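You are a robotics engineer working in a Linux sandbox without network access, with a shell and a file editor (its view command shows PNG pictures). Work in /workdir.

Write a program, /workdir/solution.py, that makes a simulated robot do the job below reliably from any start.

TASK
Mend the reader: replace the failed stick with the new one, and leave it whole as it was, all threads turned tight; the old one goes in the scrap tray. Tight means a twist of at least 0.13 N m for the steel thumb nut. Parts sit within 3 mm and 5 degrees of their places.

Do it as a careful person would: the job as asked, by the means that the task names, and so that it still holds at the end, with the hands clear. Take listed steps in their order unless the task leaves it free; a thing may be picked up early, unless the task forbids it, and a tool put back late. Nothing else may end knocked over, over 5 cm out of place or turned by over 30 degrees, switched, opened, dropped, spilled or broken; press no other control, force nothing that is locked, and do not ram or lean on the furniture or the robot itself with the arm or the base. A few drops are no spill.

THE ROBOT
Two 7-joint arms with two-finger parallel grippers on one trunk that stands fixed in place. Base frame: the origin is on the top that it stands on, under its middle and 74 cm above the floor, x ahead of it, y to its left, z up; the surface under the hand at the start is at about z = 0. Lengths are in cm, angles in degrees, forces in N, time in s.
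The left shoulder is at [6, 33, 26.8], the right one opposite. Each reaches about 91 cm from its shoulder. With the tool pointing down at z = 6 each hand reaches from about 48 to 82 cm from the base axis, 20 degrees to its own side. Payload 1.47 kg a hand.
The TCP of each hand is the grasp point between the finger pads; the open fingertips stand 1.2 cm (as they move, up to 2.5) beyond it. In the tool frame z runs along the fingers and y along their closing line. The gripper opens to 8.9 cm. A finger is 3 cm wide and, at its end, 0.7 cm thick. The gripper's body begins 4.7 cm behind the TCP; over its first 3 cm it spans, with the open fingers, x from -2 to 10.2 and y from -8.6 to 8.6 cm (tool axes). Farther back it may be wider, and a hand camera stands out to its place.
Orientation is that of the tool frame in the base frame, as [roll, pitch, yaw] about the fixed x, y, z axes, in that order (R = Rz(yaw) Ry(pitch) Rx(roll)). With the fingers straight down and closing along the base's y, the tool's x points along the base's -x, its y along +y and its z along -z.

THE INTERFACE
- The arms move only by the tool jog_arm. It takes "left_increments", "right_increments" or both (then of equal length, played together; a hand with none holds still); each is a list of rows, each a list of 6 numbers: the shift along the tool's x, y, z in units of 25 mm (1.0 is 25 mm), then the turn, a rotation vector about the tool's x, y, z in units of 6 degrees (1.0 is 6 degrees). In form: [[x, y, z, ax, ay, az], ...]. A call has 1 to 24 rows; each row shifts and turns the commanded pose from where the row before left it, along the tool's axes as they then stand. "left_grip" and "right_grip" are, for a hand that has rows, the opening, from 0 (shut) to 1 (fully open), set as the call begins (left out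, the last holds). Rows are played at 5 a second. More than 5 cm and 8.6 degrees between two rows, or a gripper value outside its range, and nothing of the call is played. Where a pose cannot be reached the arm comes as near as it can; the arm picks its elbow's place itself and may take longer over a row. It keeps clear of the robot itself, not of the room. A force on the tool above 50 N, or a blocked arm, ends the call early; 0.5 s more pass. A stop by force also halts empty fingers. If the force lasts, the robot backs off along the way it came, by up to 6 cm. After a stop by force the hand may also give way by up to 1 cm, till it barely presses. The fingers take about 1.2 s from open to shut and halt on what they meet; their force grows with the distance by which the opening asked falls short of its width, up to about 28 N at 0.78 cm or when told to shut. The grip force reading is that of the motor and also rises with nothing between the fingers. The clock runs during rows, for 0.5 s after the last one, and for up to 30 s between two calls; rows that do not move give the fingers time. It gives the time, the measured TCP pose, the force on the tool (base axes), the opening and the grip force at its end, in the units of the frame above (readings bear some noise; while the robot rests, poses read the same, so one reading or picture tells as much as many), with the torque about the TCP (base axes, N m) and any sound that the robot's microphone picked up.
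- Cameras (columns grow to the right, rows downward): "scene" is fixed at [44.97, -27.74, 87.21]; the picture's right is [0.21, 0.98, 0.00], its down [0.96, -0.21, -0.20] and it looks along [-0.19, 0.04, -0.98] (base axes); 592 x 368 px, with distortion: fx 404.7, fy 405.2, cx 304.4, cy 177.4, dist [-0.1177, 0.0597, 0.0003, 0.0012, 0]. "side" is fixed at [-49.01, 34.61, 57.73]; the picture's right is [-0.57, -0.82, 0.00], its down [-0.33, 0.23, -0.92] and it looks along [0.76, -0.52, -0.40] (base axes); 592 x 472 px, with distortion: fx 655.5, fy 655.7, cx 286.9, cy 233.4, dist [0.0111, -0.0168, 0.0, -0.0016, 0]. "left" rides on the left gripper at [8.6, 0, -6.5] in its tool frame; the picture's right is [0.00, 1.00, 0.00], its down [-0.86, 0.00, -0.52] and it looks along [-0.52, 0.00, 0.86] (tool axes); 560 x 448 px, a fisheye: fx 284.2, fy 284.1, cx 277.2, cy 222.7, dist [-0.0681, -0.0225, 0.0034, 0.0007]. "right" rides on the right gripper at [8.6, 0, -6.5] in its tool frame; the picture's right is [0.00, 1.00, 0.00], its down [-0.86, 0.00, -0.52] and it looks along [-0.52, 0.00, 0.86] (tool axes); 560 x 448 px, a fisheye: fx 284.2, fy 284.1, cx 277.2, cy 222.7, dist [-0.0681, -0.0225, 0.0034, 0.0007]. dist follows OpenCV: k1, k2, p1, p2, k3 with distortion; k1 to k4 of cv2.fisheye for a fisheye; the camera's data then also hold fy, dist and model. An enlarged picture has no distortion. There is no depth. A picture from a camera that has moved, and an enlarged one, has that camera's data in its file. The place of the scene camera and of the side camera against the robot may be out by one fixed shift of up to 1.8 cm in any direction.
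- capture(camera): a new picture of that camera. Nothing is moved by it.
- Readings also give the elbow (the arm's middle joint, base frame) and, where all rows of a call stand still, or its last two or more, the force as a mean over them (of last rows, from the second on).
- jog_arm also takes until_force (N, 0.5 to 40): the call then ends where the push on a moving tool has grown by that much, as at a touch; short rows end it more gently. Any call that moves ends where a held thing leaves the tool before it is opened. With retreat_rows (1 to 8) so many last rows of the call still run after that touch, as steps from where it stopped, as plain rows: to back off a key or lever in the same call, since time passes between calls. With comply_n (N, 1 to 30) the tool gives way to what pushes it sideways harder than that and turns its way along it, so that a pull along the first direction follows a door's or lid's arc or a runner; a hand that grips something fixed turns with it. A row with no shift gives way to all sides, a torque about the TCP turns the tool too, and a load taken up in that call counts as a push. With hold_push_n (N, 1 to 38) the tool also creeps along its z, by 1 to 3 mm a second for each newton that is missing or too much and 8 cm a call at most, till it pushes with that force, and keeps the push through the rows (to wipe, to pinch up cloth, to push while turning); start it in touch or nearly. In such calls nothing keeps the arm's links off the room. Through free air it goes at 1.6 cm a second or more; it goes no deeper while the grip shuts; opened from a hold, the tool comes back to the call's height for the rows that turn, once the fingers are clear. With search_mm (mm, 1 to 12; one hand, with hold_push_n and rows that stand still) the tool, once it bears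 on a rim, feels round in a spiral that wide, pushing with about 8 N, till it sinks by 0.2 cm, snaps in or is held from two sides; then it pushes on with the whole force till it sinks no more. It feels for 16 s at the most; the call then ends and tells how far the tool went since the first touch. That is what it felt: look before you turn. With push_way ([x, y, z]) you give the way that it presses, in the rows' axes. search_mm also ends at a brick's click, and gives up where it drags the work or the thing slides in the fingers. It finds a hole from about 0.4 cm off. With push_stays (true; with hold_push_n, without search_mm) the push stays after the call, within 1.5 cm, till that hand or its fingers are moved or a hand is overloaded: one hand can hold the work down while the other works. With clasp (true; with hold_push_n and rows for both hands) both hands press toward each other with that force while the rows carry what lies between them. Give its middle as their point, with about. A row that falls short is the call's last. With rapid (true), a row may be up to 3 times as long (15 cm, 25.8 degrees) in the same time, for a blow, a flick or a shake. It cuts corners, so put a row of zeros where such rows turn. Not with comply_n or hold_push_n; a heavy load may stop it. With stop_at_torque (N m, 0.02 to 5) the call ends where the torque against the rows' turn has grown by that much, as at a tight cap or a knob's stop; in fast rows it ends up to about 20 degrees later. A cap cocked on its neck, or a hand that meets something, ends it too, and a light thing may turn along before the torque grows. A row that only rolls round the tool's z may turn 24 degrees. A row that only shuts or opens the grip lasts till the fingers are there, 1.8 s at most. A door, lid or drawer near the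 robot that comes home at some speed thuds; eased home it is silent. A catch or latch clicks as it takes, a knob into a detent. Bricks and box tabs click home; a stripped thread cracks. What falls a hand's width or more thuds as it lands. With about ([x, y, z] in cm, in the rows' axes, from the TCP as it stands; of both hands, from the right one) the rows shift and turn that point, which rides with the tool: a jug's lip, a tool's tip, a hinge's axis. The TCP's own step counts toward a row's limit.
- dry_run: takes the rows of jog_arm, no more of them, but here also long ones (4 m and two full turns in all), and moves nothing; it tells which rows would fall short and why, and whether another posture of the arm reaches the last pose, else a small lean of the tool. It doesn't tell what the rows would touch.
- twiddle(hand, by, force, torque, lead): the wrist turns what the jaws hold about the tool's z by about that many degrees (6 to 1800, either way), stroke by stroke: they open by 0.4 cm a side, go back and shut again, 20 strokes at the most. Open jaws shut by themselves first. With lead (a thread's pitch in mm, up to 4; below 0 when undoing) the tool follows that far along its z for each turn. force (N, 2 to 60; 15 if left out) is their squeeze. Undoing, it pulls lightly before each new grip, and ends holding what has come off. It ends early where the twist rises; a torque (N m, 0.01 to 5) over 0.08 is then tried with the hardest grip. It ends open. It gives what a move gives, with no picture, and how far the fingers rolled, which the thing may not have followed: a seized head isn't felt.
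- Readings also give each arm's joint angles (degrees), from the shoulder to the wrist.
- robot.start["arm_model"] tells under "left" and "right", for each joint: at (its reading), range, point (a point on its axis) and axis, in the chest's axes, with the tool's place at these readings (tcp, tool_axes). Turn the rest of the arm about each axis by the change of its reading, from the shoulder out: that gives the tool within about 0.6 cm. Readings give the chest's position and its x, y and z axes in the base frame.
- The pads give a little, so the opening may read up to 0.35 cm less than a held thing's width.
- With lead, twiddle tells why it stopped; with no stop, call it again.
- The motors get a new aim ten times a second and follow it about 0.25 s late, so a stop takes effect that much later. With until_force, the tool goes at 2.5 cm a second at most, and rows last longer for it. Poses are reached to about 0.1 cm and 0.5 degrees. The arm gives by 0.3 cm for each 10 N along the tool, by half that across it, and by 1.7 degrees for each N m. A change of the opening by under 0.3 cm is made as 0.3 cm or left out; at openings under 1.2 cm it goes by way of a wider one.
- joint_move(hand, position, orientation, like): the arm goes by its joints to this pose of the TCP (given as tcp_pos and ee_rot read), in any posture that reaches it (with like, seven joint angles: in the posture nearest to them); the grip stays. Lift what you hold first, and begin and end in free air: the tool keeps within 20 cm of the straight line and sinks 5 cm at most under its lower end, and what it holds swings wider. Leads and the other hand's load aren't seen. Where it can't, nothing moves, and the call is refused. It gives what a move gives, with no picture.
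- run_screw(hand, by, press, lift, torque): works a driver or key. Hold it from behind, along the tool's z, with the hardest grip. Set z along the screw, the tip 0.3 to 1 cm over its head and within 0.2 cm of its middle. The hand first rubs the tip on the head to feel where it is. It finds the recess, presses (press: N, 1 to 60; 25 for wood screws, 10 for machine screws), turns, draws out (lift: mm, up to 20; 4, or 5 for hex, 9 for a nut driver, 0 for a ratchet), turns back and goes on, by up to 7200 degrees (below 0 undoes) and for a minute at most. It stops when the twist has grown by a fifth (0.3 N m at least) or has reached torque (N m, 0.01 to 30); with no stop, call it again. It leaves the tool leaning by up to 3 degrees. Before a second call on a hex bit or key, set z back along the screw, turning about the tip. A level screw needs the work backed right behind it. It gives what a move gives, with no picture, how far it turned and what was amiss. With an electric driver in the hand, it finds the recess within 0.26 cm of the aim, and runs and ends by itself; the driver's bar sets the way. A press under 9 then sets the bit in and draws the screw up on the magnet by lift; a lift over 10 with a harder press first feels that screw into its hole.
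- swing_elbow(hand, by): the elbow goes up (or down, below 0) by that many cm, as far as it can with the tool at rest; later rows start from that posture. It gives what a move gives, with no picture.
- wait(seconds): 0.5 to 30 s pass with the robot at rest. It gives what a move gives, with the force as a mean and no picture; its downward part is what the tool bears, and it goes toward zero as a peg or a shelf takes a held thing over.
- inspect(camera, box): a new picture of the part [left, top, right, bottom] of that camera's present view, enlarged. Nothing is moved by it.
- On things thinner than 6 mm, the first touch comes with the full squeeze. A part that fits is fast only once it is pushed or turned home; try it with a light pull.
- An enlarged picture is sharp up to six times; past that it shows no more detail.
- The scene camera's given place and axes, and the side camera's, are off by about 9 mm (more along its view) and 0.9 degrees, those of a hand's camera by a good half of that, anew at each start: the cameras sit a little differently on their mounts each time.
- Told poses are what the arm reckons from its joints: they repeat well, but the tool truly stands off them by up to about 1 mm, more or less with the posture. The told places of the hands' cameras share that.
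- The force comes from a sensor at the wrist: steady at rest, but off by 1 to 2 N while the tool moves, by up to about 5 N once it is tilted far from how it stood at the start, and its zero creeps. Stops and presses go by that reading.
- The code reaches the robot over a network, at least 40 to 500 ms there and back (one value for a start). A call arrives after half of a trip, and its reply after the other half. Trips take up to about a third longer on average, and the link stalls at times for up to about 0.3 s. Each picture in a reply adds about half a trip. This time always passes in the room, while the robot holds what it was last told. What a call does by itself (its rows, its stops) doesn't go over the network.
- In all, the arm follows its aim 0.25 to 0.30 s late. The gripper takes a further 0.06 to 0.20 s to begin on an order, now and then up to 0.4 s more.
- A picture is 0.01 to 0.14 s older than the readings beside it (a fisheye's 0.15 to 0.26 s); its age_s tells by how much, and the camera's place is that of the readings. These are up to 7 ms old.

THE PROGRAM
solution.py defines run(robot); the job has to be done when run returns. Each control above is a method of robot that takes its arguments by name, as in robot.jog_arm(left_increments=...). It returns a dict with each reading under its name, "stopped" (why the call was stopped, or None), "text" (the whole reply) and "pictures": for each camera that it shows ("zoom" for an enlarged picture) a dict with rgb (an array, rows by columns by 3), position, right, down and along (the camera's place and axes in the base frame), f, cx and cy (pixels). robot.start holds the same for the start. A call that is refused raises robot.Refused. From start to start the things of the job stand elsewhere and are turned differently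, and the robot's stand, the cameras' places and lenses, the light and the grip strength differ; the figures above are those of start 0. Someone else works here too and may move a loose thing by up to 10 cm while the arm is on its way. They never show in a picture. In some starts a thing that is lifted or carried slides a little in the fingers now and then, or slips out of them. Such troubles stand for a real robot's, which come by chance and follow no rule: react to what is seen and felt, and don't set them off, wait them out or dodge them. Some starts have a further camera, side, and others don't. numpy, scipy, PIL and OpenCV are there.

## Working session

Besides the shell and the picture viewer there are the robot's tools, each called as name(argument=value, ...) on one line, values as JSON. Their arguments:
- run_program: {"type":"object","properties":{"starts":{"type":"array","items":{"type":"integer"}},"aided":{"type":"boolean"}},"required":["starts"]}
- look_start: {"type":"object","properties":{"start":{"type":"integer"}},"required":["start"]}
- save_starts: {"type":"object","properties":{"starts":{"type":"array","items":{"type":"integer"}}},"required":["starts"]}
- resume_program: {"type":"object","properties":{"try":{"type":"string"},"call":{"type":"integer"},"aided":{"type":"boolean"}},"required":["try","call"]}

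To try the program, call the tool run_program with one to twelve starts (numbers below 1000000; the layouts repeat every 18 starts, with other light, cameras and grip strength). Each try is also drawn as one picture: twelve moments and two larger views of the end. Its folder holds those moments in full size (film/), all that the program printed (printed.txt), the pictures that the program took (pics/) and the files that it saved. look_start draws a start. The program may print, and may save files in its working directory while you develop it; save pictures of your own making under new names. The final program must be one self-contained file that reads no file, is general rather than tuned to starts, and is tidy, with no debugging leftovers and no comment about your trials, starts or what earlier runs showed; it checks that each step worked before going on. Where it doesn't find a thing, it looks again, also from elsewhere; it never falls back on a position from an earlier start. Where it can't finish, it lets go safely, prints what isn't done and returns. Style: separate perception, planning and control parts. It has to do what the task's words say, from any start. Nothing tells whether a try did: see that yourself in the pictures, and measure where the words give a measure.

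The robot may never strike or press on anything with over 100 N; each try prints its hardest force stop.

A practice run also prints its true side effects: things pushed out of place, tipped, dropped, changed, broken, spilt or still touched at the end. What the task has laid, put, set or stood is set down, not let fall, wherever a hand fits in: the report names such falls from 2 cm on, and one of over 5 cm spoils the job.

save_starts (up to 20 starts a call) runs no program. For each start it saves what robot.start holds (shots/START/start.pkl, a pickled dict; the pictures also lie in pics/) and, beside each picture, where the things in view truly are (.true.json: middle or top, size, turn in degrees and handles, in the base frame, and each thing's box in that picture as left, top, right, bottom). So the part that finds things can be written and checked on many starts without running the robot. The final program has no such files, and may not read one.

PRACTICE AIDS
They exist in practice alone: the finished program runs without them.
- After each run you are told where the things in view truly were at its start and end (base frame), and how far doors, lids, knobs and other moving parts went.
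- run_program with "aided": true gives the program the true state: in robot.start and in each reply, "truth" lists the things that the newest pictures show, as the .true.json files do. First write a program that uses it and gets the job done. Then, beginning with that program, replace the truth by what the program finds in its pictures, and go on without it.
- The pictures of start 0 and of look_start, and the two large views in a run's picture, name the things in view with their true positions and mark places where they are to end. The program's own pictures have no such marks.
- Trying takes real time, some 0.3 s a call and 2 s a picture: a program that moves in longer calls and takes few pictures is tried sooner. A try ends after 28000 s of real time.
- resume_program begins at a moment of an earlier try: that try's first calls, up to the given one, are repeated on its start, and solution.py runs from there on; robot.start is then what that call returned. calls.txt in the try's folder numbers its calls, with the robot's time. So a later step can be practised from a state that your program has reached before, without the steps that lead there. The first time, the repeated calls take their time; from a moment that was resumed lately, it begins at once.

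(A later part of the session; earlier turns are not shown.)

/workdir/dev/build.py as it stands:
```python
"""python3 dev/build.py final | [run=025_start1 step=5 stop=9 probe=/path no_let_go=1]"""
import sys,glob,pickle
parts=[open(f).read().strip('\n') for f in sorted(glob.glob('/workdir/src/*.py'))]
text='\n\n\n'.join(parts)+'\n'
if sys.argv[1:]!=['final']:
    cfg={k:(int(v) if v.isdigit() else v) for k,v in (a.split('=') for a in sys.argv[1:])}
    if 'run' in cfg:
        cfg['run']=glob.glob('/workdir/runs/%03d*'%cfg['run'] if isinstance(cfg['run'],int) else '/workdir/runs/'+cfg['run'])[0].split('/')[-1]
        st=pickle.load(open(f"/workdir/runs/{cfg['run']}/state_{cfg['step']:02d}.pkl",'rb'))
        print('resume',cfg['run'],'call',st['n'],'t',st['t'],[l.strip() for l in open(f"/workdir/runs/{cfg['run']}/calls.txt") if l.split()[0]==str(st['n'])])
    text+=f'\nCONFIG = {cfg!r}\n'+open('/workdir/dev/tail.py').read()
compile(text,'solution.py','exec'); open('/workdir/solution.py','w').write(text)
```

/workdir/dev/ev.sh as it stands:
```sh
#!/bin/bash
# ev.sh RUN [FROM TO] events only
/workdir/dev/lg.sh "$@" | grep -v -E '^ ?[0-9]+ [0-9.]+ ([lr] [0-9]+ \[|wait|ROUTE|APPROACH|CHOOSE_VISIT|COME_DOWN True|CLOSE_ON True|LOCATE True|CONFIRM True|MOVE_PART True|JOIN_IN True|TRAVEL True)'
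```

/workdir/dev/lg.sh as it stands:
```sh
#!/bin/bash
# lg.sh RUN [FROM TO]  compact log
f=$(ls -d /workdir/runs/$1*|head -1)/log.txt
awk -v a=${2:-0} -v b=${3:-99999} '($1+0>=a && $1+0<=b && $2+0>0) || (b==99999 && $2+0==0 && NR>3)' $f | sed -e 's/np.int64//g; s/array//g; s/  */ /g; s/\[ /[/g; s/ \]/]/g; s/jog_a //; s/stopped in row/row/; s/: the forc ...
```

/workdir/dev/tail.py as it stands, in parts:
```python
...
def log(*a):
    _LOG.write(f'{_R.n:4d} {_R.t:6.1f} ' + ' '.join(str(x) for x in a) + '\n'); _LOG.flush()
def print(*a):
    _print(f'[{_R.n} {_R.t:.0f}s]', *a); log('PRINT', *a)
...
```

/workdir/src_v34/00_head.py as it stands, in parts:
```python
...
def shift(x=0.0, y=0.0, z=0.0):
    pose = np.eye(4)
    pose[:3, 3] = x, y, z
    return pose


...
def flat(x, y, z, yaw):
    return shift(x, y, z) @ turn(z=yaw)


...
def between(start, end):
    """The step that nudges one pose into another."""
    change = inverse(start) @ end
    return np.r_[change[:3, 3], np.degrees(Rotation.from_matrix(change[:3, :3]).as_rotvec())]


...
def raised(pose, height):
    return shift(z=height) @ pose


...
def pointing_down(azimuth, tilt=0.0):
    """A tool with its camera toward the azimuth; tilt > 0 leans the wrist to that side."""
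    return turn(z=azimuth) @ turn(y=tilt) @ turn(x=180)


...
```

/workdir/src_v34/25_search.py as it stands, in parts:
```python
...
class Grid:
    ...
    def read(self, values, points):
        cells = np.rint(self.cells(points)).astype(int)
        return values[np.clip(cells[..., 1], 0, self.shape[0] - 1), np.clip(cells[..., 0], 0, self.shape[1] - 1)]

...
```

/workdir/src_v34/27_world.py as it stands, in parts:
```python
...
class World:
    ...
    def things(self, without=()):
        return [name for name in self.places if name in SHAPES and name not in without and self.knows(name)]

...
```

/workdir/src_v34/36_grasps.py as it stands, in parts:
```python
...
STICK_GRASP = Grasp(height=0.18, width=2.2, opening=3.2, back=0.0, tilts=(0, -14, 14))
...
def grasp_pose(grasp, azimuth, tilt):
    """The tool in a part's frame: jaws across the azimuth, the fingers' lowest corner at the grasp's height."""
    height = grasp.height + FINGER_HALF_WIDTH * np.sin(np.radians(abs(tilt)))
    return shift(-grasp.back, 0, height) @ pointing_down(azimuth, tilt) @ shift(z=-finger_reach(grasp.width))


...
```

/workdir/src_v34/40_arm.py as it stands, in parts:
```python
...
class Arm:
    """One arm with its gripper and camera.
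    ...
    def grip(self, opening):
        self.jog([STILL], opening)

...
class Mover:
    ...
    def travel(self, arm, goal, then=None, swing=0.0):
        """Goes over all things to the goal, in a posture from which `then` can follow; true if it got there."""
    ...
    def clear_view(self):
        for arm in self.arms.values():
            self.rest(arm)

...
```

```bash
cd /workdir && cat runs/034_start51/printed.txt | tail -30; dev/ev.sh 034_start51 680 760 | head -90
```

```text
== 0 [0 0s] find the reader, the new stick and the tray
== 1 [51 112s] undo the first nut
== 2 [169 348s] put the first nut aside
[186 385s] Trouble: the first nut slipped out of the fingers; looking for it.
== 3 [244 517s] undo the second nut
== 4 [352 727s] put the second nut aside
== 5 [368 756s] take the hood off
== 6 [384 788s] take the heat sink off
== 7 [402 831s] look into the reader
== 8 [417 876s] pull the plug
== 9 [460 972s] draw the old stick from its socket
== 10 [512 1091s] put the old stick in the tray
== 11 [540 1154s] lay the new stick in
== 12 [558 1188s] push the new stick home
== 13 [599 1266s] push the plug in
== 14 [627 1321s] put the heat sink on
[708 1489s] Trouble: the heat sink slipped out of the fingers; looking for it.
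[740 1582s] Could not put the heat sink on: the left arm did not get there (out of reach).
[748 1600s] Not done: put the heat sink on; put the hood on; put the first nut on; tighten the first nut; put the second nut on; tighten the second nut; check the work.
END calls 748 sim 1600 real 1839 cpu 81
 700 1477.0 THREAD_ON False
 700 1477.0 SLIDE_ON False
 701 1478.5 MOVE_PART False cpu 2.2
 703 1481.7 RATE reader left 0.84 [26.82 -36.45 -0.02] yaw -118.1 moved [0.18 0.91 -0.02 -0.03 0.06 7.63] ERR [0.02 -0.05 -0.07] yaw -0.1 tilt 0
 704 1481.7 REFIT heat sink on left False rating 0.18 moved [-0.32 0 0.06 0 -5.14 0.03] ERR [0.97 0.99 1.31] yaw 4.3 tilt 7
 705 1481.7 REFIT heat sink on left False rating 0.32 moved [-1.04 0.01 1.09 0 0.35 0.06] ERR [0.6 0.48 2.34] yaw 4.3 tilt 7
 708 1489.1 FAIL in thread_on the heat sink slipped out of the fingers
 708 1489.1 FAIL in slide_on the heat sink slipped out of the fingers
 708 1489.1 FAIL in move_part the heat sink slipped out of the fingers
 708 1489.1 PRINT Trouble: the heat sink slipped out of the fingers; looking for it.
 711 1502.1 joint l 1 [0 0 0 0 0 0] -> [-35.56, 57.0, 33.97] [-179.9, 0.2, 150.2] F [0.1, -0.5, -0.4] T [0.08, 0.02, 0.01] w 5.97 q [-136 0 -14 98 0 82 0] 
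 714 1511.7 joint r 1 [0 0 0 0 0 0] -> [35.6, -37.82, 34.01] [-179.9, 0.0, -89.8] F [-0.4, 0.2, 0.3] T [-0.07, -0.03, 0.05] w 0.0 q [56 -52 -39 127 -30 97 115] 
 716 1515.5 SEARCH_FALLEN heat sink [26.9 -36.46] [([21.9 , -35.76, 0]), ([29.7 , -35.46, 3.2]), ([27.9 , -38.76, 3.2]), ([26.7 , -38.16, 0])] [{'name': 'heat sink', 'centre': [21.8, -35.8, 1.5], 'size': [18.0, 4.4, 1.7], 'yaw': -
 717 1515.5 FALLEN heat sink right 1 0.93 [22.02 -35.9 0.55] yaw 65.4 lean 17.2 moved [-0.07 -0.18 0.55 -17.16 -0.46 1.4] ERR [0 0 -0.14] yaw 0.4 tilt 18
 718 1515.5 FALLEN heat sink right 1 0.49 [30.2 -32.42 0.65] yaw 66.1 lean 6.0 moved [2.89 1.09 -2.55 5.7 -1.96 6.16] ERR [8.46 3.32 0] yaw 1.1 tilt 18
 719 1515.5 FALLEN heat sink right 1 0.86 [27.94 -37.64 1.18] yaw 65.6 lean 12.2 moved [1.08 0.31 -2.02 3.31 11.71 -6.63] ERR [6.25 -1.7 0.51] yaw 0.6 tilt 18
 720 1515.5 FALLEN heat sink right 1 0.74 [27.93 -37.59 1.24] yaw 65.7 lean 10.7 moved [0.93 -1. 1.24 3.62 10.05 -6.59] ERR [6.24 -1.67 0.57] yaw 0.7 tilt 18
 723 1530.9 FALLEN heat sink right 2 0.87 [22.04 -35.88 0.57] yaw 65.6 lean 17.2 moved [0.03 -0.01 0.02 -0.04 0.41 0.32] ERR [0.01 0.03 -0.11] yaw 0.6 tilt 18 cpu 1.0
 723 1530.9 FIND_FALLEN heat sink cpu 5.2
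 725 1544.0 joint r 1 [0 0 0 0 0 0] -> [-35.62, -56.95, 33.96] [179.9, 0.1, -149.9] F [-0.4, 0.6, 0.4] T [-0.13, -0.04, 0.05] w 0.0 q [-136 0 -14 98 0 82 0] 
 729 1549.9 REFUSED joint_move it found no way there; nothing moved
 730 1551.6 joint l 1 [0 0 0 0 0 0] -> [-35.6, 57.02, 33.95] [-179.9, 0.2, 150.2] F [0.0, -0.5, -0.4] T [0.05, 0.0, 0.01] w 5.97 q [-134 0 -16 98 0 82 0] 
 731 1551.6 REFUSED joint_move it found no way there; nothing moved
 736 1573.4 joint l 1 [0 0 0 0 0 0] -> [16.18, -13.94, 33.94] [179.7, 0.1, 61.1] F [0.0, -0.4, -0.3] T [0.04, 0.02, 0.01] w 5.97 q [8 0 70 99 0 81 139] 
 738 1577.8 FALLEN heat sink left 3 0.84 [22.1 -35.89 0.71] yaw 65.4 lean 17.7 moved [0.01 -0.09 0.11 -0.54 -0.65 -0.48] ERR [0.06 0.01 0.02] yaw 0.4 tilt 18 cpu 1.1
 740 1581.7 FAIL in come_down the left arm did not get there (out of reach)
 740 1581.7 FAIL in move_part the left arm did not get there (out of reach)
 740 1581.7 PRINT Could not put the heat sink on: the left arm did not get there (out of reach).
 740 1581.7 Traceback (most recent call last):
 745 1588.2 REFUSED joint_move it found no way there; nothing moved
 746 1590.6 joint l 1 [0 0 0 0 0 0] -> [15.88, -13.9, 33.96] [-179.9, 0.1, 61.0] F [0.1, -0.3, -0.6] T [0.03, 0.03, 0.01] w 7.16 q [75 0 3 98 0 81 139] 
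 747 1597.6 joint l 1 [0 0 0 0 0 0] -> [-35.62, 56.98, 33.97] [-179.9, 0.2, 149.9] F [-0.1, -0.4, -0.3] T [0.05, -0.02, 0.01] w 7.16 q [-135 0 -15 98 0 82 0] 
 748 1600.0 PRINT Not done: put the heat sink on; put the hood on; put the first nut on; tighten the first nut; put the second nut on; tighten the second nut; check the work.
```

```bash
cd /workdir && dev/lg.sh 034_start49 486 500; dev/lg.sh 034_start51 627 702 | grep -v -E "ROUTE|APPROACH" | head -70; dev/lg.sh 034_start51 736 742
```

```text
 486 1013.5 REFIT old stick on tray True rating 0.98 moved [0.04 0 -0.05 -0.01 -0.58 -0.06] ERR [-0.06 -0.01 -0.06] yaw 0.3 tilt 90
 486 1013.5 CONFIRM True
 486 1013.5 MOVE_PART True cpu 2.9
 486 1013.5 ===== 11 lay the new stick in
 486 1013.5 CHOOSE_VISIT ('left', (0))
 487 1016.8 l 1 [0 0 0 0 0 0] grip=3.2 -> [28.03, -23.81, 7.54] [179.9, 0.1, 20.4] F [-0.3, 0.3, -0.1] T [-0.05, -0.06, 0.0] w 3.19 
 487 1016.8 ROUTE ('left', ([15.28, -23.85, 7.18]), 'top 7.5 cost 3.7')
 487 1016.8 APPROACH (([80., 0., 0., 98., -0., 81., 20]), '3.7')
 488 1021.1 l 17 [-11.52 3.47 0.39 0.17 0.03 81.55] -> [15.3, -23.84, 7.21] [179.8, -0.2, -61.0] F [-0.5, 0.3, 0.2] T [-0.05, -0.07, 0.0] w 3.19 q [80 31 0 102 0 47 20] 
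 488 1021.1 TRAVEL True
 489 1021.1 RATE new stick left 0.82 [15.29 -23.79 0] yaw -61.0 moved [-0.04 0.04 0 0 0 0.13] ERR [0.06 0.05 0] yaw -0.0 tilt 90
 489 1021.1 LOCATE True
 490 1024.1 l 6 [-0.04 -0.03 2.11 0.06 -0.06 -0.09] force=6 -> [15.31, -23.78, 5.27] [179.9, -0.1, -61.0] F [-0.3, 0.3, 0.2] T [-0.05, -0.05, 0.01] w 3.19 
 491 1025.4 l 2 [0 0.02 0.19 0.1 -0.1 0.02] -> [15.31, -23.79, 5.3] [179.8, -0.2, -61.0] F [-0.6, 0.4, 0.2] T [-0.08, -0.09, 0.0] w 3.19 
 492 1026.7 l 2 [-0.01 0.02 0.22 0.2 -0.2 0.02] -> [15.31, -23.79, 5.3] [179.8, -0.2, -61.0] F [-0.2, 0.5, 0.4] T [-0.08, -0.04, 0.0] w 3.19 
 493 1027.9 l 2 [-0.01 0.02 0.22 0.2 -0.2 0.02] -> [15.31, -23.79, 5.3] [179.8, -0.2, -61.0] F [-0.5, 0.2, 0.3] T [-0.03, -0.09, 0.01] w 3.19 
 494 1029.0 l 8 [-0.01 0.01 2.62 0.2 -0.2 0.02] force=5 -> [15.31, -23.79, 5.3] [179.8, -0.2, -61.0] F [-0.3, 0.4, 0.3] T [-0.07, -0.06, 0.01] w 3.19 
 494 1029.0 COME_DOWN False
 495 1030.0 l 1 [0 0 0 0 0 0] grip=3.2 -> [15.31, -23.79, 5.3] [179.8, -0.2, -61.0] F [-0.4, 0.4, 0.1] T [-0.07, -0.07, 0.0] w 3.19 
 496 1031.8 l 5 [0.02 0.02 -4.5 0 0 0] -> [15.29, -23.73, 9.79] [179.8, -0.2, -61.0] F [-0.4, 0.4, 0.1] T [-0.06, -0.06, 0.0] w 3.19 
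 496 1031.8 CHOOSE_VISIT ('left', (0))
 497 1033.3 l 1 [0 0 0 0 0 0] grip=3.2 -> [15.29, -23.74, 9.78] [179.8, -0.2, -61.0] F [-0.5, 0.4, 0.3] T [-0.07, -0.07, 0.0] w 3.19 
 497 1033.3 ROUTE ('left', ([15.29, -23.79, 7.18]), 'top 9.8 cost 3.6')
 497 1033.3 APPROACH (([83., 0., -3., 98., 0., 81., 20]), '3.6')
 498 1035.5 l 6 [0.01 0.01 2.62 0.2 -0.2 0.02] -> [15.28, -23.77, 7.17] [-179.9, 0.4, -61.0] F [-0.5, 0.1, 0.3] T [-0.02, -0.07, 0.0] w 3.19 
 498 1035.5 TRAVEL True
 499 1035.5 RATE new stick left 0.74 [15.29 -23.82 0] yaw -61.0 moved [0.02 -0.01 0 0 0 0.01] ERR [0.06 0.03 0] yaw -0.0 tilt 90
 627 1321.0 l 4 [-0.01 -0.02 -4.5 0 0 0] -> [28.4, -31.98, 9.73] [-179.7, 0.1, -132.8] F [-0.2, -0.6, -0.8] T [0.09, -0.02, 0.02] w 0.0 
 627 1321.0 PRESS_PLUG True
 627 1321.0 ===== 14 put the heat sink on
 627 1321.0 CHOOSE_VISIT ('left', (2))
 628 1323.4 l 1 [0 0 0 0 0 0] grip=6.0 -> [28.42, -31.98, 9.7] [-179.7, 0.1, -132.7] F [0.0, -0.6, -0.6] T [0.09, 0.02, 0.01] w 5.97 
 629 1327.8 l 17 [-12.9 14.49 4.24 -9.33 -13.91 -74.] -> [14.79, -14.86, 7.33] [179.9, 13.7, -58.0] F [0.0, -0.4, -0.5] T [0.08, 0.01, 0.0] w 5.97 q [50 28 31 110 -10 59 28] 
 629 1327.8 TRAVEL True
 630 1327.8 RATE heat sink left 0.95 [14.55 -14.46 0] yaw -57.9 moved [0.01 0 0 0 0 0.05] ERR [0.05 0.04 -0.05] yaw 0.1 tilt 0
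 630 1327.8 LOCATE True
 631 1330.4 l 6 [0.54 0 1.99 0.01 -0.21 -0.06] force=6 -> [14.83, -15.02, 5.25] [179.9, 13.7, -58.1] F [-0.1, -0.4, -0.3] T [0.06, 0.01, 0.01] w 5.97 
 632 1332.7 l 7 [0.56 -0.02 2.32 0.02 -0.09 -0.05] force=5 -> [14.8, -14.89, 2.84] [179.9, 13.8, -58.0] F [-0.3, -0.4, -0.2] T [0.06, -0.03, 0.0] w 5.97 
 632 1332.7 COME_DOWN True
 633 1334.3 l 1 [0 0 0 0 0 0] grip=3.4 -> [14.81, -14.9, 2.87] [-179.7, 14.0, -58.0] F [-0.1, 0.1, 0.5] T [0.14, 0.06, -0.04] w 4.41 
 633 1334.3 CLOSE_ON True
 634 1337.2 l 10 [-0.56 0 -2.13 0.24 -0.04 0.04] force=9 -> [14.79, -14.94, 5.07] [-179.7, 14.0, -58.0] F [-0.4, -0.4, -1.6] T [0.06, -0.04, -0.01] w 4.41 
 635 1343.1 l 24 [5.91 12.22 -5.93 -25.71 -0.26 -101.91] -> [20.86, -29.81, 9.4] [179.8, 14.0, 47.2] F [0.1, -0.4, -1.5] T [0.06, 0.01, 0.0] w 4.56 q [64 38 12 90 7 46 116] 
 635 1343.1 TRAVEL True
 636 1343.1 RATE reader left 0.77 [25.55 -34.99 -0.02] yaw -132.9 moved [0.02 -0.04 -0.02 -0.05 0.09 0.06] ERR [0.05 0.01 -0.07] yaw 0.1 tilt 0
 636 1343.1 LOCATE True
 637 1343.1 REFIT heat sink on left False rating 0.25 moved [0.35 0 -0.3 0 2.61 -0.02] ERR [0.98 0.6 1.28] yaw 8.2 tilt 31
 638 1343.1 REFIT heat sink on left False rating 0.29 moved [0.25 0 -0.6 0 0.14 0] ERR [0.9 0.5 0.98] yaw 8.3 tilt 31
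 639 1347.3 l 8 [0.49 6.96 2.23 0.11 0.09 -0.02] -> [25.83, -34.57, 7.08] [-179.9, 14.2, 46.7] F [-1.5, 2.5, -0.4] T [0.1, 0.14, -0.23] w 4.6 q [64 53 10 67 6 54 113] 
 640 1350.2 l 11 [0.2 0 0.81 0 0 0] force=4.5 -> [25.88, -34.55, 6.64] [-179.8, 14.2, 46.9] F [-1.0, 0.9, -0.6] T [0.1, 0.07, -0.14] w 4.56 STOP row 10 (left hand) touch
 641 1351.6 wait ([-1.0, 0.5, -0.6], [0.11, 0.09, -0.13]) ([-0.6, 0.3, 0.2], [-0.07, -0.09, 0.04]) 
 642 1356.3 l 19 [0.05 0 0.19 0 0 0] -> [25.78, -34.7, 6.5] [179.8, 14.2, 47.0] F [-1.9, -2.2, 0.5] T [0.06, 0.03, -0.06] w 4.52 
 643 1357.5 l 2 [-0.19 0.03 -0.01 -0.42 0 -0.1] -> [25.76, -34.69, 6.5] [179.8, 14.1, 47.1] F [-2.3, 0.4, 0.8] T [0.06, 0.17, -0.22] w 4.52 
 644 1359.2 l 4 [0.06 0 0.24 0 0 0] force=4.5 -> [25.76, -34.69, 6.5] [179.7, 14.1, 47.1] F [-2.8, 2.0, 3.3] T [0.11, 0.16, -0.22] w 4.52 
 645 1360.4 l 2 [-0.12 0 -0.48 0 0 0] -> [25.87, -34.61, 6.59] [179.7, 13.8, 47.3] F [-1.2, 1.7, -1.6] T [0.15, 0.02, -0.16] w 4.52 
 646 1361.9 l 3 [-0.12 -0.07 -0.5 0.4 -0.11 0.19] -> [25.81, -34.74, 7.3] [-179.9, 14.0, 47.3] F [0.0, -0.5, -1.8] T [0.08, 0.0, 0.0] w 4.52 
 647 1363.2 l 2 [0.18 -0.12 0.16 0 0.09 0.19] -> [25.79, -34.5, 7.02] [-179.9, 14.0, 46.7] F [-0.1, -0.4, -1.6] T [0.07, -0.02, 0.0] w 4.52 
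 648 1366.0 l 10 [0.19 0 0.75 0 0 0] force=4.5 -> [25.8, -34.59, 6.52] [179.9, 14.1, 46.7] F [-1.0, -1.1, 2.3] T [0.07, -0.05, 0.01] w 4.52 
 649 1370.7 l 19 [0.05 0 0.19 0 0 0] -> [25.65, -34.59, 6.2] [-179.9, 14.2, 46.5] F [-2.3, -1.8, 1.6] T [0.02, 0.05, -0.12] w 4.48 
 650 1372.0 l 2 [-0.07 -0.11 0.14 0.25 -0.1 0.19] -> [25.64, -34.58, 6.2] [-180.0, 14.2, 46.5] F [-1.3, -1.9, 2.6] T [0.02, 0.03, -0.15] w 4.48 
 651 1373.2 l 2 [-0.01 0 -0.05 0 0 0] force=4.5 -> [25.64, -34.58, 6.2] [-180.0, 14.2, 46.5] F [-1.3, -1.8, 2.6] T [0.02, 0.03, -0.15] w 4.48 
 651 1373.2 THREAD_ON True
 652 1375.2 l 12 [0.31 0 1.21 0 0 0] force=7 -> [25.63, -34.57, 6.2] [-179.9, 14.1, 46.6] F [-1.0, -0.6, 0.5] T [0.0, 0.07, -0.08] w 4.48 STOP row 6 (left hand) touch
 653 1376.6 wait ([-1.0, -3.0, -0.8], [0.02, 0.02, -0.06]) ([-0.6, 0.4, 0.2], [-0.08, -0.07, 0.04]) 
 653 1376.6 SLIDE_ON False
 654 1378.1 l 3 [-0.61 0 -2.42 0 0 0] -> [25.68, -34.49, 8.77] [-179.9, 14.0, 46.8] F [-0.1, -0.2, -1.7] T [0.03, 0.0, 0.0] w 4.45 
 654 1378.1 MOVE_PART False cpu 1.5
 655 1381.4 l 11 [-0.08 -6.77 -0.66 -0.15 0.16 -0.43] -> [21.35, -29.87, 9.53] [179.5, 13.7, 48.6] F [6.3, -2.4, -1.6] T [-0.06, -0.22, 0.62] w 4.35 q [65 37 10 90 7 46 117] 
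 656 1387.3 l 24 [5.92 -13.59 -25.4 0.5 13.7 0.06] -> [17.48, -13.61, 33.97] [-179.3, 0.4, 47.2] F [-0.1, -0.5, -1.8] T [0.09, 0.01, 0.01] w 4.52 q [65 1 11 98 1 82 123] 
 657 1388.5 joint l 1 [0 0 0 0 0 0] -> [19.54, -13.04, 33.95] [-180.0, 0.0, 47.2] F [-0.1, -0.4, -1.6] T [0.06, 0.0, 0.01] w 4.52 q [64 0 10 98 0 82 121] 
 658 1394.3 l 24 [-8. 12.35 25.62 0.07 -13.91 0.03] -> [20.76, -29.87, 9.36] [179.9, 13.7, 46.9] F [0.0, -0.5, -1.5] T [0.08, 0.01, 0.0] w 4.52 q [69 37 6 90 11 47 113] 
 659 1395.3 l 1 [0 0 0 0 0 0] -> [20.77, -29.85, 9.37] [179.9, 13.7, 46.9] F [0.0, -0.7, -1.6] T [0.11, 0.01, 0.0] w 4.52 
 659 1395.3 TRAVEL True
 660 1395.3 RATE reader left 0.30 [25.46 -35.23 -0.01] yaw -126.1 moved [0.23 0.1 -0.01 0.01 0.01 6.83] ERR [-0.64 0.57 -0.06] yaw -0.1 tilt 0
 662 1395.3 RATE reader left 0.85 [26.19 -35.77 -0.01] yaw -125.7 moved [-0.13 -0.03 -0.01 -0.04 0.05 -1.69] ERR [0.09 0.03 -0.06] yaw 0.3 tilt 0
 662 1395.3 LOCATE True cpu 1.3
 663 1395.3 REFIT heat sink on left False rating 0.29 moved [0.23 -0.01 0.1 -0.01 2. -0.05] ERR [0.51 1.07 1.94] yaw -9.1 tilt 30
 664 1395.3 REFIT heat sink on left False rating 0.23 moved [0.28 0 0.25 0 3.49 -0.02] ERR [0.56 1.12 2.1] yaw -9.1 tilt 30
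 665 1401.8 l 9 [0.02 7.92 2.33 -1.69 -0.15 -7.11] -> [26.48, -35.31, 7.08] [179.9, 14.1, 54.3] F [-1.0, 0.1, -1.7] T [0.12, 0.04, -0.11] w 4.45 q [68 53 4 66 11 53 118] 
 666 1404.6 l 11 [0.2 0 0.8 0 0 0] force=4.5 -> [26.47, -35.32, 6.52] [-179.9, 14.2, 54.1] F [-0.5, -0.3, 0.2] T [0.03, 0.02, 0.0] w 4.45 STOP row 10 (left hand) touch
 667 1406.0 wait ([-0.4, -0.3, 0.0], [0.05, 0.0, 0.01]) ([-0.6, 0.7, 0.2], [-0.13, -0.07, 0.04]) 
 668 1410.7 l 19 [0.05 0 0.19 0 0 0] -> [26.35, -35.45, 6.51] [-179.9, 14.1, 54.2] F [-2.2, -1.4, 2.3] T [0.04, 0.01, -0.04] w 4.41 
 669 1411.9 l 2 [-0.22 -0.02 -0.14 -0.02 0.1 -0.1] -> [26.34, -35.44, 6.5] [180.0, 14.0, 54.3] F [-0.7, -0.7, 0.6] T [0.02, 0.01, -0.05] w 4.41 
 670 1413.6 l 4 [0.06 0 0.23 0 0 0] force=4.5 -> [26.34, -35.44, 6.5] [180.0, 14.0, 54.3] F [-0.9, 1.0, 3.0] T [0.11, 0.03, -0.05] w 4.41 
 671 1414.8 l 2 [-0.12 0 -0.49 0 0 0] -> [26.33, -35.44, 6.74] [180.0, 13.9, 54.4] F [-0.1, -0.5, -1.8] T [0.1, 0.0, -0.01] w 4.41 
 672 1416.4 l 3 [0.06 -0.02 -0.4 0.06 -0.05 0.08] -> [26.4, -35.36, 7.13] [180.0, 13.9, 54.4] F [0.1, -0.3, -1.6] T [0.05, 0.02, 0.0] w 4.41 
 673 1419.5 l 11 [0.21 0 0.84 0 0 0] force=4.5 -> [26.41, -35.41, 6.57] [180.0, 14.0, 54.4] F [-0.5, 0.9, 2.2] T [0.08, 0.04, -0.01] w 4.41 
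 674 1424.2 l 19 [0.05 0 0.19 0 0 0] -> [26.34, -35.62, 6.58] [179.7, 14.2, 54.2] F [-1.4, -2.1, 3.4] T [0.02, -0.04, 0.01] w 4.41 
 675 1425.6 l 3 [-0.26 0.07 -0.15 -0.25 -0.2 0.19] -> [26.33, -35.6, 6.59] [179.6, 14.3, 54.2] F [-0.9, -0.6, 2.1] T [0.08, -0.03, 0.02] w 4.41 
 676 1427.4 l 5 [0.08 0 0.32 0 0 0] force=4.5 -> [26.34, -35.64, 6.59] [179.7, 14.3, 54.2] F [-0.4, -0.3, 0.2] T [0.05, -0.01, 0.01] w 4.41 STOP row 5 (left hand) touch
 677 1428.8 wait ([-0.3, -0.4, -0.4], [0.05, -0.02, 0.0]) ([-0.6, 0.8, 0.4], [-0.15, -0.08, 0.04]) 
 678 1430.0 l 2 [-0.12 0 -0.48 0 0 0] -> [26.33, -35.61, 7.04] [179.7, 14.2, 54.2] F [-0.2, -0.4, -1.5] T [0.07, -0.04, 0.01] w 4.41 
 679 1431.5 l 3 [0.29 0.06 -0.11 0.31 0.32 -0.12] -> [26.6, -35.45, 7.09] [179.7, 14.2, 54.2] F [-0.4, -0.4, -1.5] T [0.06, -0.06, 0.01] w 4.41 
 680 1434.6 l 11 [0.2 0 0.81 0 0 0] force=4.5 -> [26.57, -35.51, 6.6] [179.7, 14.3, 54.2] F [0.1, -1.1, 0.0] T [0.07, 0.02, 0.0] w 4.41 STOP row 11 (left hand) touch
 681 1436.0 wait ([0.0, -1.0, -0.4], [0.04, 0.03, -0.01]) ([-0.7, 0.6, 0.4], [-0.11, -0.09, 0.05]) 
 682 1440.6 l 19 [0.05 0 0.19 0 0 0] -> [26.5, -35.6, 6.58] [179.6, 14.4, 54.1] F [-1.1, -2.1, 2.6] T [0.04, 0.01, -0.02] w 4.41 
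 683 1441.9 l 2 [-0.15 0 -0.15 -0.08 -0.1 0.1] -> [26.51, -35.58, 6.58] [179.6, 14.4, 54.2] F [-0.3, -0.3, 0.7] T [0.04, 0.03, 0.0] w 4.41 
 736 1573.4 joint l 1 [0 0 0 0 0 0] -> [16.18, -13.94, 33.94] [179.7, 0.1, 61.1] F [0.0, -0.4, -0.3] T [0.04, 0.02, 0.01] w 5.97 q [8 0 70 99 0 81 139] 
 736 1573.4 ROUTE ('left', ([20.97, -35.94, 8.14]), 'top 33.9 cost 16.3')
 737 1577.8 l 17 [-13.89 10.49 29.29 -17.61 -14.41 -2.28] -> [20.94, -35.87, 8.07] [162.4, 14.6, 61.0] F [0.0, -0.5, -0.6] T [0.02, -0.01, 0.02] w 5.97 q [50 50 38 87 -53 37 174] 
 737 1577.8 TRAVEL True
 738 1577.8 FALLEN heat sink left 3 0.84 [22.1 -35.89 0.71] yaw 65.4 lean 17.7 moved [0.01 -0.09 0.11 -0.54 -0.65 -0.48] ERR [0.06 0.01 0.02] yaw 0.4 tilt 18 cpu 1.1
 738 1577.8 LOCATE True cpu 1.2
 739 1580.6 l 6 [0.42 -1.28 1.72 -0.46 0.67 0.58] force=6 -> [20.91, -35.9, 7.94] [162.4, 14.6, 61.0] F [0.0, -0.5, -0.5] T [0.03, -0.01, 0.02] w 5.97 
 740 1581.7 l 3 [0.39 -1.16 1.58 -0.61 0.72 0.53] -> [20.92, -35.9, 7.95] [162.4, 14.6, 61.0] F [-0.1, -0.5, -0.5] T [0.04, -0.02, 0.02] w 5.97 
 740 1581.7 FAIL in come_down the left arm did not get there (out of reach)
 740 1581.7 FAIL in move_part the left arm did not get there (out of reach)
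 740 1581.7 PRINT Could not put the heat sink on: the left arm did not get there (out of reach).
 740 1581.7 Traceback (most recent call last):
 741 1583.0 l 2 [0 0 0 0 0 0] -> [20.91, -35.9, 7.95] [162.4, 14.6, 61.0] F [-0.1, -0.3, -0.5] T [0.01, -0.02, 0.02] w 5.97 
 742 1584.4 l 1 [0 0 0 0 0 0] grip=7.17 -> [20.92, -35.9, 7.95] [162.4, 14.6, 61.0] F [0.0, -0.3, -0.6] T [0.01, -0.01, 0.02] w 7.16 
```

View /workdir/runs/034_start49/film.png

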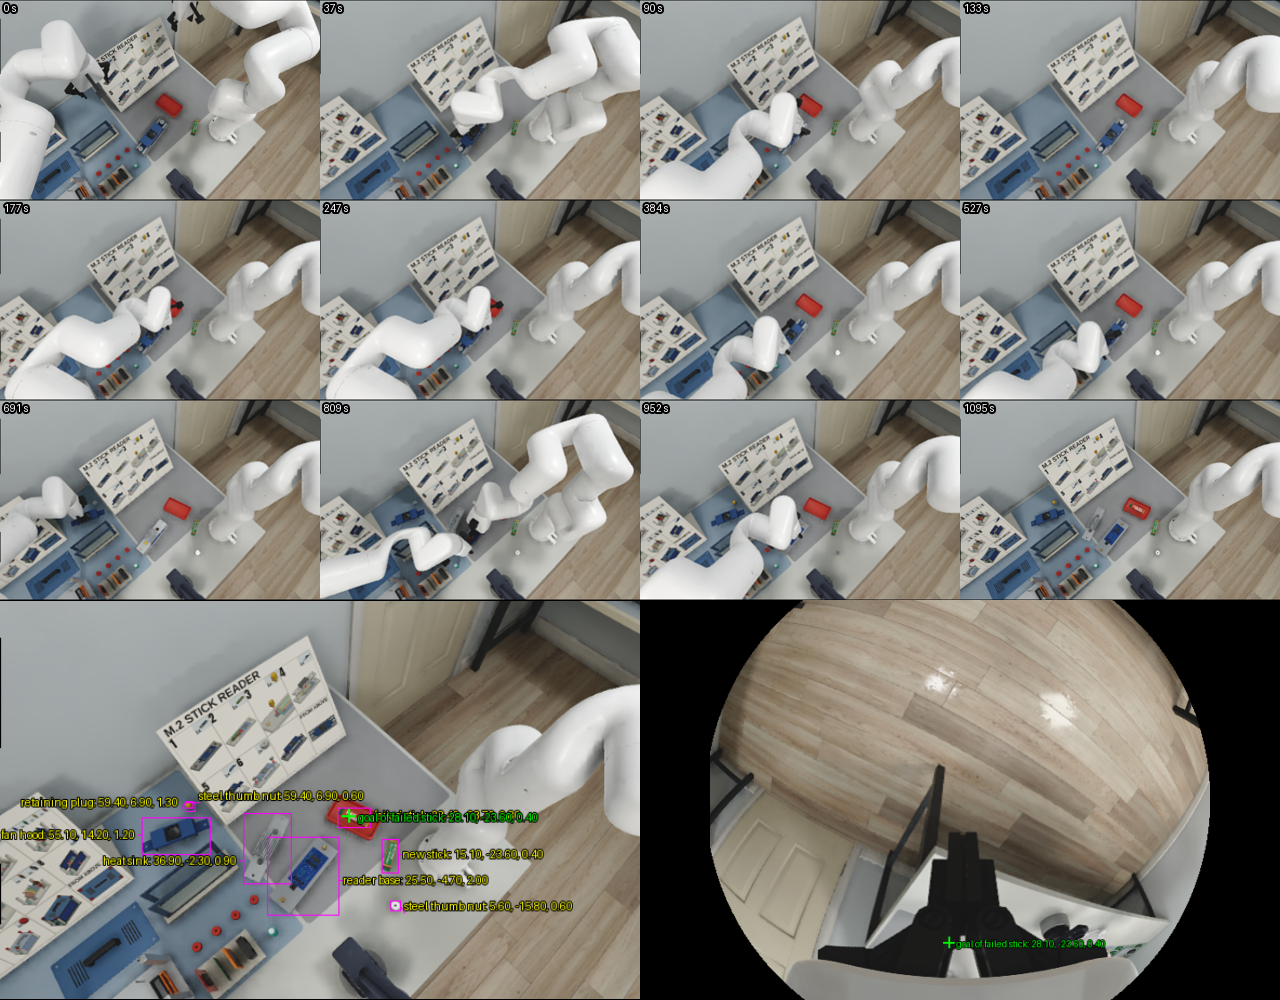

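```bash
cd /workdir && ls runs | tr '\n' ' ' | tail -c 1500; echo; for r in runs/*_start31 runs/*_start49 runs/*start13; do echo $r; tail -3 $r/printed.txt; grep "RATE new stick" $r/log.txt | cut -c1-150 | head -4; done; cat dev/offline.py dev/views.py
```

```text
002_start0 003_start1 004_start1 005_start1 006_start1 007_start1 008_start1 009_start1 010_start1 011_start1 012_start1 013_start1 014_start1 015_start1 016_start1 017_start1 018_start1 019_start1 020_start1 021_start1 022_start1 023_start1 024_start1 026_start19 027_start19 028_start19 029_start19 030_start19 031_start20 031_start21 031_start22 031_start23 032_start19 032_start20 032_start21 032_start22 033_start24 033_start25 033_start26 033_start27 033_start28 033_start29 033_start30 033_start31 033_start32 033_start33 033_start34 033_start35 034_start42 034_start43 034_start44 034_start45 034_start46 034_start47 034_start48 034_start49 034_start50 034_start51 034_start52 034_start53 
runs/033_start31
[635 1379s] Could not put the hood on: the right arm finds no way there.
[638 1383s] Not done: put the hood on; put the first nut on; tighten the first nut; put the second nut on; tighten the second nut; check the work.
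END calls 638 sim 1383 real 1326 cpu 57
  56  126.9 RATE new stick None 0.04 [26.19 34.19 -0.  ] yaw 1.3 moved [ 0.97 -0.21 -0.   -0.    0.    1.35] ERR [10.81 57.78 -0.  ] yaw 62.3 tilt 90
  57  126.9 RATE new stick None 0.05 [20.36 22.9   0.  ] yaw 1.4 moved [-0.46 -0.3   0.    0.   -0.    1.36] ERR [ 4.98 46.49  0.  ] yaw 62.4 tilt 90
  58  126.9 RATE new stick None 0.00 [24.03 32.06 -0.  ] yaw 2.1 moved [-0.99 -0.14 -0.    0.   -0.    2.11] ERR [ 8.65 55.65 -0.  ] yaw 63.1 tilt 90
  62  142.4 RATE new stick left 0.99 [ 15.16 -23.93  -0.  ] yaw -60.8 moved [  -1.51   -0.19   -0.      0.      0.   -172.81] ERR [-0.07 -0.08 -0.  ] 
runs/034_start49
[532 1078s] Could not lay the new stick in: the new stick could not be picked up.
[538 1095s] Not done: lay the new stick in; push the new stick home; push the plug in; put the heat sink on; put the hood on; put the first nut on; tighten the first nut; put the second nut on; tighten the second nut; check the work.
END calls 538 sim 1095 real 1245 cpu 49
  61  135.7 RATE new stick None 0.99 [ 15.28 -23.85  -0.  ] yaw -61.2 moved [ -1.46   0.09  -0.     0.     0.   178.85] ERR [ 0.04 -0.   -0.  ] yaw -0
 489 1021.1 RATE new stick left 0.82 [ 15.29 -23.79  -0.  ] yaw -61.0 moved [-0.04  0.04 -0.    0.   -0.    0.13] ERR [ 0.06  0.05 -0.  ] yaw -0.0 til
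 499 1035.5 RATE new stick left 0.74 [ 15.29 -23.82  -0.  ] yaw -61.0 moved [ 0.02 -0.01 -0.    0.    0.    0.01] ERR [ 0.06  0.03 -0.  ] yaw -0.0 til
 501 1035.5 RATE new stick left 0.80 [ 15.29 -23.81  -0.  ] yaw -61.0 moved [ 0.02 -0.01 -0.    0.   -0.    2.98] ERR [ 0.06  0.03 -0.  ] yaw -0.0 til
runs/*start13
import sys,pickle,time,glob
for f in sorted(glob.glob('/workdir/src/[0-3]*.py')): exec(compile(open(f).read(),f,'exec'))
sys.path.insert(0,'/workdir/dev'); from truth import things
np.set_printoptions(precision=2,suppress=True,linewidth=170)
def sheet(ims,cols,out='/workdir/dev/m.png'):
    h=max(i.shape[0] for i in ims); w=max(i.shape[1] for i in ims)
    ims=[np.pad(i,((0,h-i.shape[0]),(0,w-i.shape[1]),(0,0))) for i in ims]
    while len(ims)%cols: ims.append(np.zeros_like(ims[0]))
    cv2.imwrite(out,np.vstack([np.hstack(ims[i:i+cols]) for i in range(0,len(ims),cols)]))
def start(i): return pickle.load(open(f'/workdir/shots/{i}/start.pkl','rb'))
def true_world(i):
    T={t['name']:t for t in things(i)}; w=World()
    c=lambda n:T[n].get('centre',T[n].get('top'))[:2]
    w.put('reader',flat(*c('reader base'),0,T['reader base']['yaw']))
    for n in SEATS:
        if n!='new stick': w.put(n,SEATS[n],'reader')
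    w.put('tray',flat(*c('scrap tray'),0,T['scrap tray']['yaw']))
    w.put('new stick',flat(*c('new stick'),0,T['new stick']['yaw']-90)@shift(0.28))
    return w
def draw(view,shape,pose,k=1.6,name=''):
    o=Outline(view,shape,pose,3); im=cv2.resize(view.rgb[:,:,::-1],None,fx=k,fy=k,interpolation=cv2.INTER_CUBIC)
    if len(o.points):
        e,s=o.nearest_edges(np.zeros(len(o.points)),1.5)
        for p,ee,ss in zip(o.pixels,e,s):
            cv2.circle(im,tuple(int(v) for v in ((p+.5)*k-.5)*16),20,(0,255,0) if abs(ee)<1 and ss>.35 else (0,0,255),-1,cv2.LINE_AA,4)
    cv2.putText(im,name,(3,14),0,.5,(0,255,255),1)
    return im
exec(open('/workdir/dev/offline.py').read())
def load(path):
    d=pickle.load(open(path,'rb')); pic=dict(d['lens']); pic['rgb']=cv2.imdecode(d['png'],1)
    v=View(pic,d['pose'],[Solid(*s) for s in d['screens']],d['tool']); W=World(); W.places.update(d['places'])
    return d,v,Wtail: cannot open 'runs/*start13/printed.txt' for reading: No such file or directory
grep: runs/*start13/log.txt: No such file or directory
```

```bash
cd /workdir && n=$(grep "===== 11" runs/033_start31/log.txt | awk '{print $1}'); dev/lg.sh 033_start31 $n $((n+10)) | head -30; python3 - <<'E'
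exec(open('/workdir/dev/offline.py').read())
import json
for i in range(18):
    try: T={t['name']:t for t in things(i)}
    except Exception as e: print(i,e); continue
    c=lambda n:T[n].get('centre',T[n].get('top'))[:2]
    print(i,'reader',c('reader base'),T['reader base']['yaw'],'stick',c('new stick'),T['new stick']['yaw']-90,'tray',c('scrap tray'),T['scrap tray']['yaw'])
E
```

```text
 504 1101.4 REFIT old stick on tray True rating 0.99 moved [0.06 0.02 -0.06 0 -0.53 -0.04] ERR [-0.03 -0.08 -0.06] yaw 0.4 tilt 90
 504 1101.4 CONFIRM True
 504 1101.4 MOVE_PART True cpu 2.8
 504 1101.4 ===== 11 lay the new stick in
 504 1101.4 CHOOSE_VISIT ('left', (1))
 505 1104.9 l 1 [0 0 0 0 0 0] grip=3.2 -> [32.28, -21.64, 7.56] [180.0, 0.2, 10.5] F [-0.2, 0.2, -0.6] T [-0.04, -0.05, -0.02] w 3.18 
 505 1104.9 ROUTE ('left', ([14.87, -23.4 , 7.47]), 'top 7.6 cost 0.3')
 505 1104.9 APPROACH (([75., 0., 7., 98., -0., 82., 20]), '0.3')
 506 1109.4 l 17 [-14.9 7.83 -1.37 -8.55 14.19 70.62] -> [14.88, -23.45, 7.51] [179.8, -13.8, -60.7] F [0.0, 0.1, -0.7] T [-0.04, -0.04, -0.02] w 3.18 q [87 24 -5 117 -6 26 27] 
 507 1109.4 RATE new stick left 0.99 [15.28 -23.87 0] yaw -61.0 moved [0.01 0.13 0 0 0 -0.21] ERR [0.04 -0.03 0] yaw -0.0 tilt 90
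 507 1109.4 LOCATE True
 508 1112.7 l 6 [-0.52 -0.13 2.05 0 0.06 0.24] force=6 -> [14.99, -23.37, 5.39] [179.8, -13.8, -60.7] F [-0.1, 0.2, -0.5] T [-0.06, -0.05, -0.02] w 3.18 
 509 1115.3 l 8 [-0.59 0 2.33 0.04 0.06 0.09] force=5 -> [15.02, -23.36, 3.01] [-179.8, -13.9, -60.9] F [0.0, 0.1, -0.6] T [-0.05, -0.04, -0.03] w 3.18 
 509 1115.3 COME_DOWN True
 510 1117.0 l 1 [0 0 0 0 0 0] grip=1.2 -> [15.02, -23.36, 3.02] [-179.8, -13.9, -60.9] F [-0.1, 0.1, -0.6] T [-0.06, -0.04, -0.02] w 2.2 
 510 1117.0 CLOSE_ON True
 511 1120.0 l 10 [0.55 -0.02 -2.16 0.11 -0.05 -0.06] force=9 -> [15.04, -23.32, 5.24] [-179.8, -14.0, -60.9] F [0.0, 0.3, -1.2] T [-0.08, -0.05, -0.03] w 2.2 
 511 1120.0 ROUTE ('left', ([25.52, -4.11, 7.43]), 'top 7.9 cost 2.1')
 511 1120.0 APPROACH (([-33., 37., 118., 109., -32., 91., 12.]), '0.8')
 512 1126.0 l 24 [-13.01 -16.45 -5.46 -4.36 0.11 17.05] -> [25.53, -4.14, 7.5] [-179.9, -13.8, -78.6] F [-0.1, 0.3, -0.8] T [-0.06, -0.03, -0.03] w 2.2 q [64 1 -2 150 14 16 -29] 
 513 1126.0 RATE reader left 0.87 [25.63 -4.71 0] yaw -78.4 moved [0.02 -0.01 0 0.03 0.03 0.04] ERR [0.03 -0.01 -0.05] yaw -0.4 tilt 0
 513 1126.0 LOCATE True
 514 1126.0 REFIT new stick on left True rating 0.99 moved [0 -0.02 0.03 0.03 0.92 -0.13] ERR [-0.03 -0.03 0.01] yaw 0.3 tilt 90
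0 reader [30.0, -15.5] -44.0 stick [17.2, -32.2] -87.0 tray [31.2, -35.6] 91.0
1 reader [32.9, -3.1] -117.0 stick [20.9, -22.6] -99.0 tray [30.0, -23.3] -90.0
2 reader [29.4, -1.4] -131.0 stick [13.7, -14.3] -64.0 tray [30.0, -23.3] -90.0
3 reader [25.8, 5.0] -93.0 stick [22.4, -21.6] -57.0 tray [10.8, -18.5] -55.0
4 reader [30.1, 5.2] -92.0 stick [12.5, -11.9] -103.0 tray [30.2, -12.1] 2.0
5 reader [21.0, -3.7] -110.0 stick [21.9, -29.5] -114.0 tray [35.0, -22.6] -149.0
6 reader [18.1, 5.8] -55.0 stick [12.8, -19.3] -81.0 tray [30.6, -15.4] -32.0
7 reader [36.9, -3.7] -64.0 stick [34.5, -24.7] -63.0 tray [15.9, -14.6] 4.0
8 reader [19.3, 2.0] -108.0 stick [21.9, -29.2] -75.0 tray [35.8, -21.1] -76.0
9 reader [22.1, -12.9] -52.0 stick [10.5, -22.9] -98.0 tray [25.0, -33.3] -90.0
10 reader [21.5, 2.7] -88.0 stick [27.9, -12.6] -87.0 tray [35.0, -23.3] -90.0
11 reader [24.2, -6.5] -87.0 stick [11.3, -13.2] -108.0 tray [35.7, -22.7] 111.0
12 reader [32.8, -4.5] -50.0 stick [18.9, -10.0] -64.0 tray [35.0, -23.3] -90.0
13 reader [25.6, -4.8] -78.0 stick [15.1, -23.6] -61.0 tray [32.2, -21.7] 10.0
14 reader [30.4, 2.1] -106.0 stick [20.7, -17.0] -57.0 tray [30.0, -23.3] -90.0
15 reader [25.6, -34.8] -134.0 stick [33.8, -61.1] -82.0 tray [17.9, -53.9] 96.0
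16 reader [32.4, -2.9] -121.0 stick [16.4, -21.3] -52.0 tray [30.0, -23.3] -90.0
17 reader [36.8, -5.4] -69.0 stick [22.9, -25.4] -51.0 tray [19.3, -7.9] 111.0
```

```bash
cd /workdir && grep -l dry_run -r dev runs/*/log.txt runs/*/printed.txt runs/*/calls.txt 2>/dev/null | head; for r in runs/033_start27 runs/034_start45; do n=$(grep "===== 11" $r/log.txt | awk '{print $1}'); [ -n "$n" ] && dev/lg.sh $(basename $r) $n $((n+6)) | head -14; done; ls shots | tr '\n' ' '
```

```text
 592 1190.6 REFIT old stick on tray True rating 0.94 moved [0.02 0 0.09 0 -0.8 0.08] ERR [0.05 -0.12 0.08] yaw 0.0 tilt 90
 592 1190.6 CONFIRM True
 592 1190.6 MOVE_PART True cpu 5.6
 592 1190.6 ===== 11 lay the new stick in
 592 1190.6 CHOOSE_VISIT ('left', (5))
 593 1193.5 l 1 [0 0 0 0 0 0] grip=3.2 -> [25.0, -32.83, 7.84] [179.9, 0.0, 90.1] F [0.2, -1.2, 0.8] T [0.19, 0.04, -0.01] w 3.2 
 593 1193.5 ROUTE ('left', ([10.55, -22.55, 7.47]), 'top 8.5 cost 13.9')
 593 1193.5 APPROACH (([98., 0., -13., 98., 0., 81., 167.]), '4.0')
 593 1193.5 ROUTE ('left', ([19.31, -13.12, 34.]), 'top 34.0 cost 1.0')
 594 1198.0 l 17 [19.73 -5.59 -26.16 0.1 0 0] -> [19.46, -13.16, 33.96] [179.9, 0.0, 90.1] F [0.3, -1.2, 1.0] T [0.19, 0.05, 0.0] w 3.2 q [47 0 27 98 0 81 164] 
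 595 1199.9 joint l 1 [0 0 0 0 0 0] -> [9.86, -14.81, 34.02] [179.9, -0.1, 82.2] F [0.2, -1.0, 0.9] T [0.16, 0.04, 0.0] w 3.2 q [53 0 33 98 0 82 168] 
 595 1199.9 ROUTE ('left', ([10.55, -22.55, 7.47]), 'top 34.0 cost 16.7')
 596 1203.6 l 14 [-4.65 1.68 27.13 0.06 -14.03 0.06] -> [10.52, -22.58, 7.45] [-179.8, 13.9, 81.8] F [0.4, -1.1, 0.8] T [0.18, 0.04, -0.01] w 3.2 q [64 23 21 121 -10 24 172] 
 596 1203.6 TRAVEL True
0 1 10 11 12 13 14 15 16 17 2 3 4 5 6 7 8 9 
```

View /workdir/start0/pics/000_scene.png

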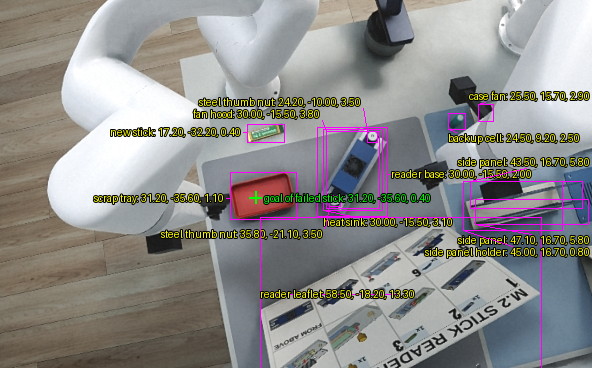

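```bash
cd /workdir && cat > /workdir/dev/p_dry.py <<'E'
def go(job, robot):
    job.clear_view()
    arm = job.arms['left']; arm.grip(3.2)
    rng = np.random.default_rng(1); rec = []
    def ask(poses):
        rows, here = [], arm.pose
        for p in poses:
            rows.append((between(here, p) / Arm.ROW_UNITS).tolist()); here = p
        t = time.time()
        try: r = robot.robot.dry_run(left_increments=rows)
        except robot.Refused as e: return 'REFUSED ' + str(e), None
        return r['text'], {k: v for k, v in r.items() if k not in ('text', 'pictures', 'truth')}, time.time() - t
    stick = flat(17.2, -32.2, 0, -87) @ shift(0.28)
    for az in (0, 180):
        home = shift(26, -26, 14) @ pointing_down(-87 + az)
        log('travel', job.travel(arm, home), arm.joints)
        for tilt in (0, -14, 14, -30, 30, -45, 45):
            for along in (0, -2.2, 2.2):
                tool = stick @ shift(along) @ grasp_pose(STICK_GRASP, az, tilt)
                out = ask([raised(tool, 10), raised(tool, 7), raised(tool, 4.5), raised(tool, 3), raised(tool, 1.5), tool])
                log('DRY', az, tilt, along, *out); rec.append((tool, out))
    pickle.dump(rec, open('dry.pkl', 'wb'))
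    raise SystemExit
go(job, robot)
E
python3 dev/build.py stop=99 probe=/workdir/dev/p_dry.py probe_step=0
```

```text
(no output)
```

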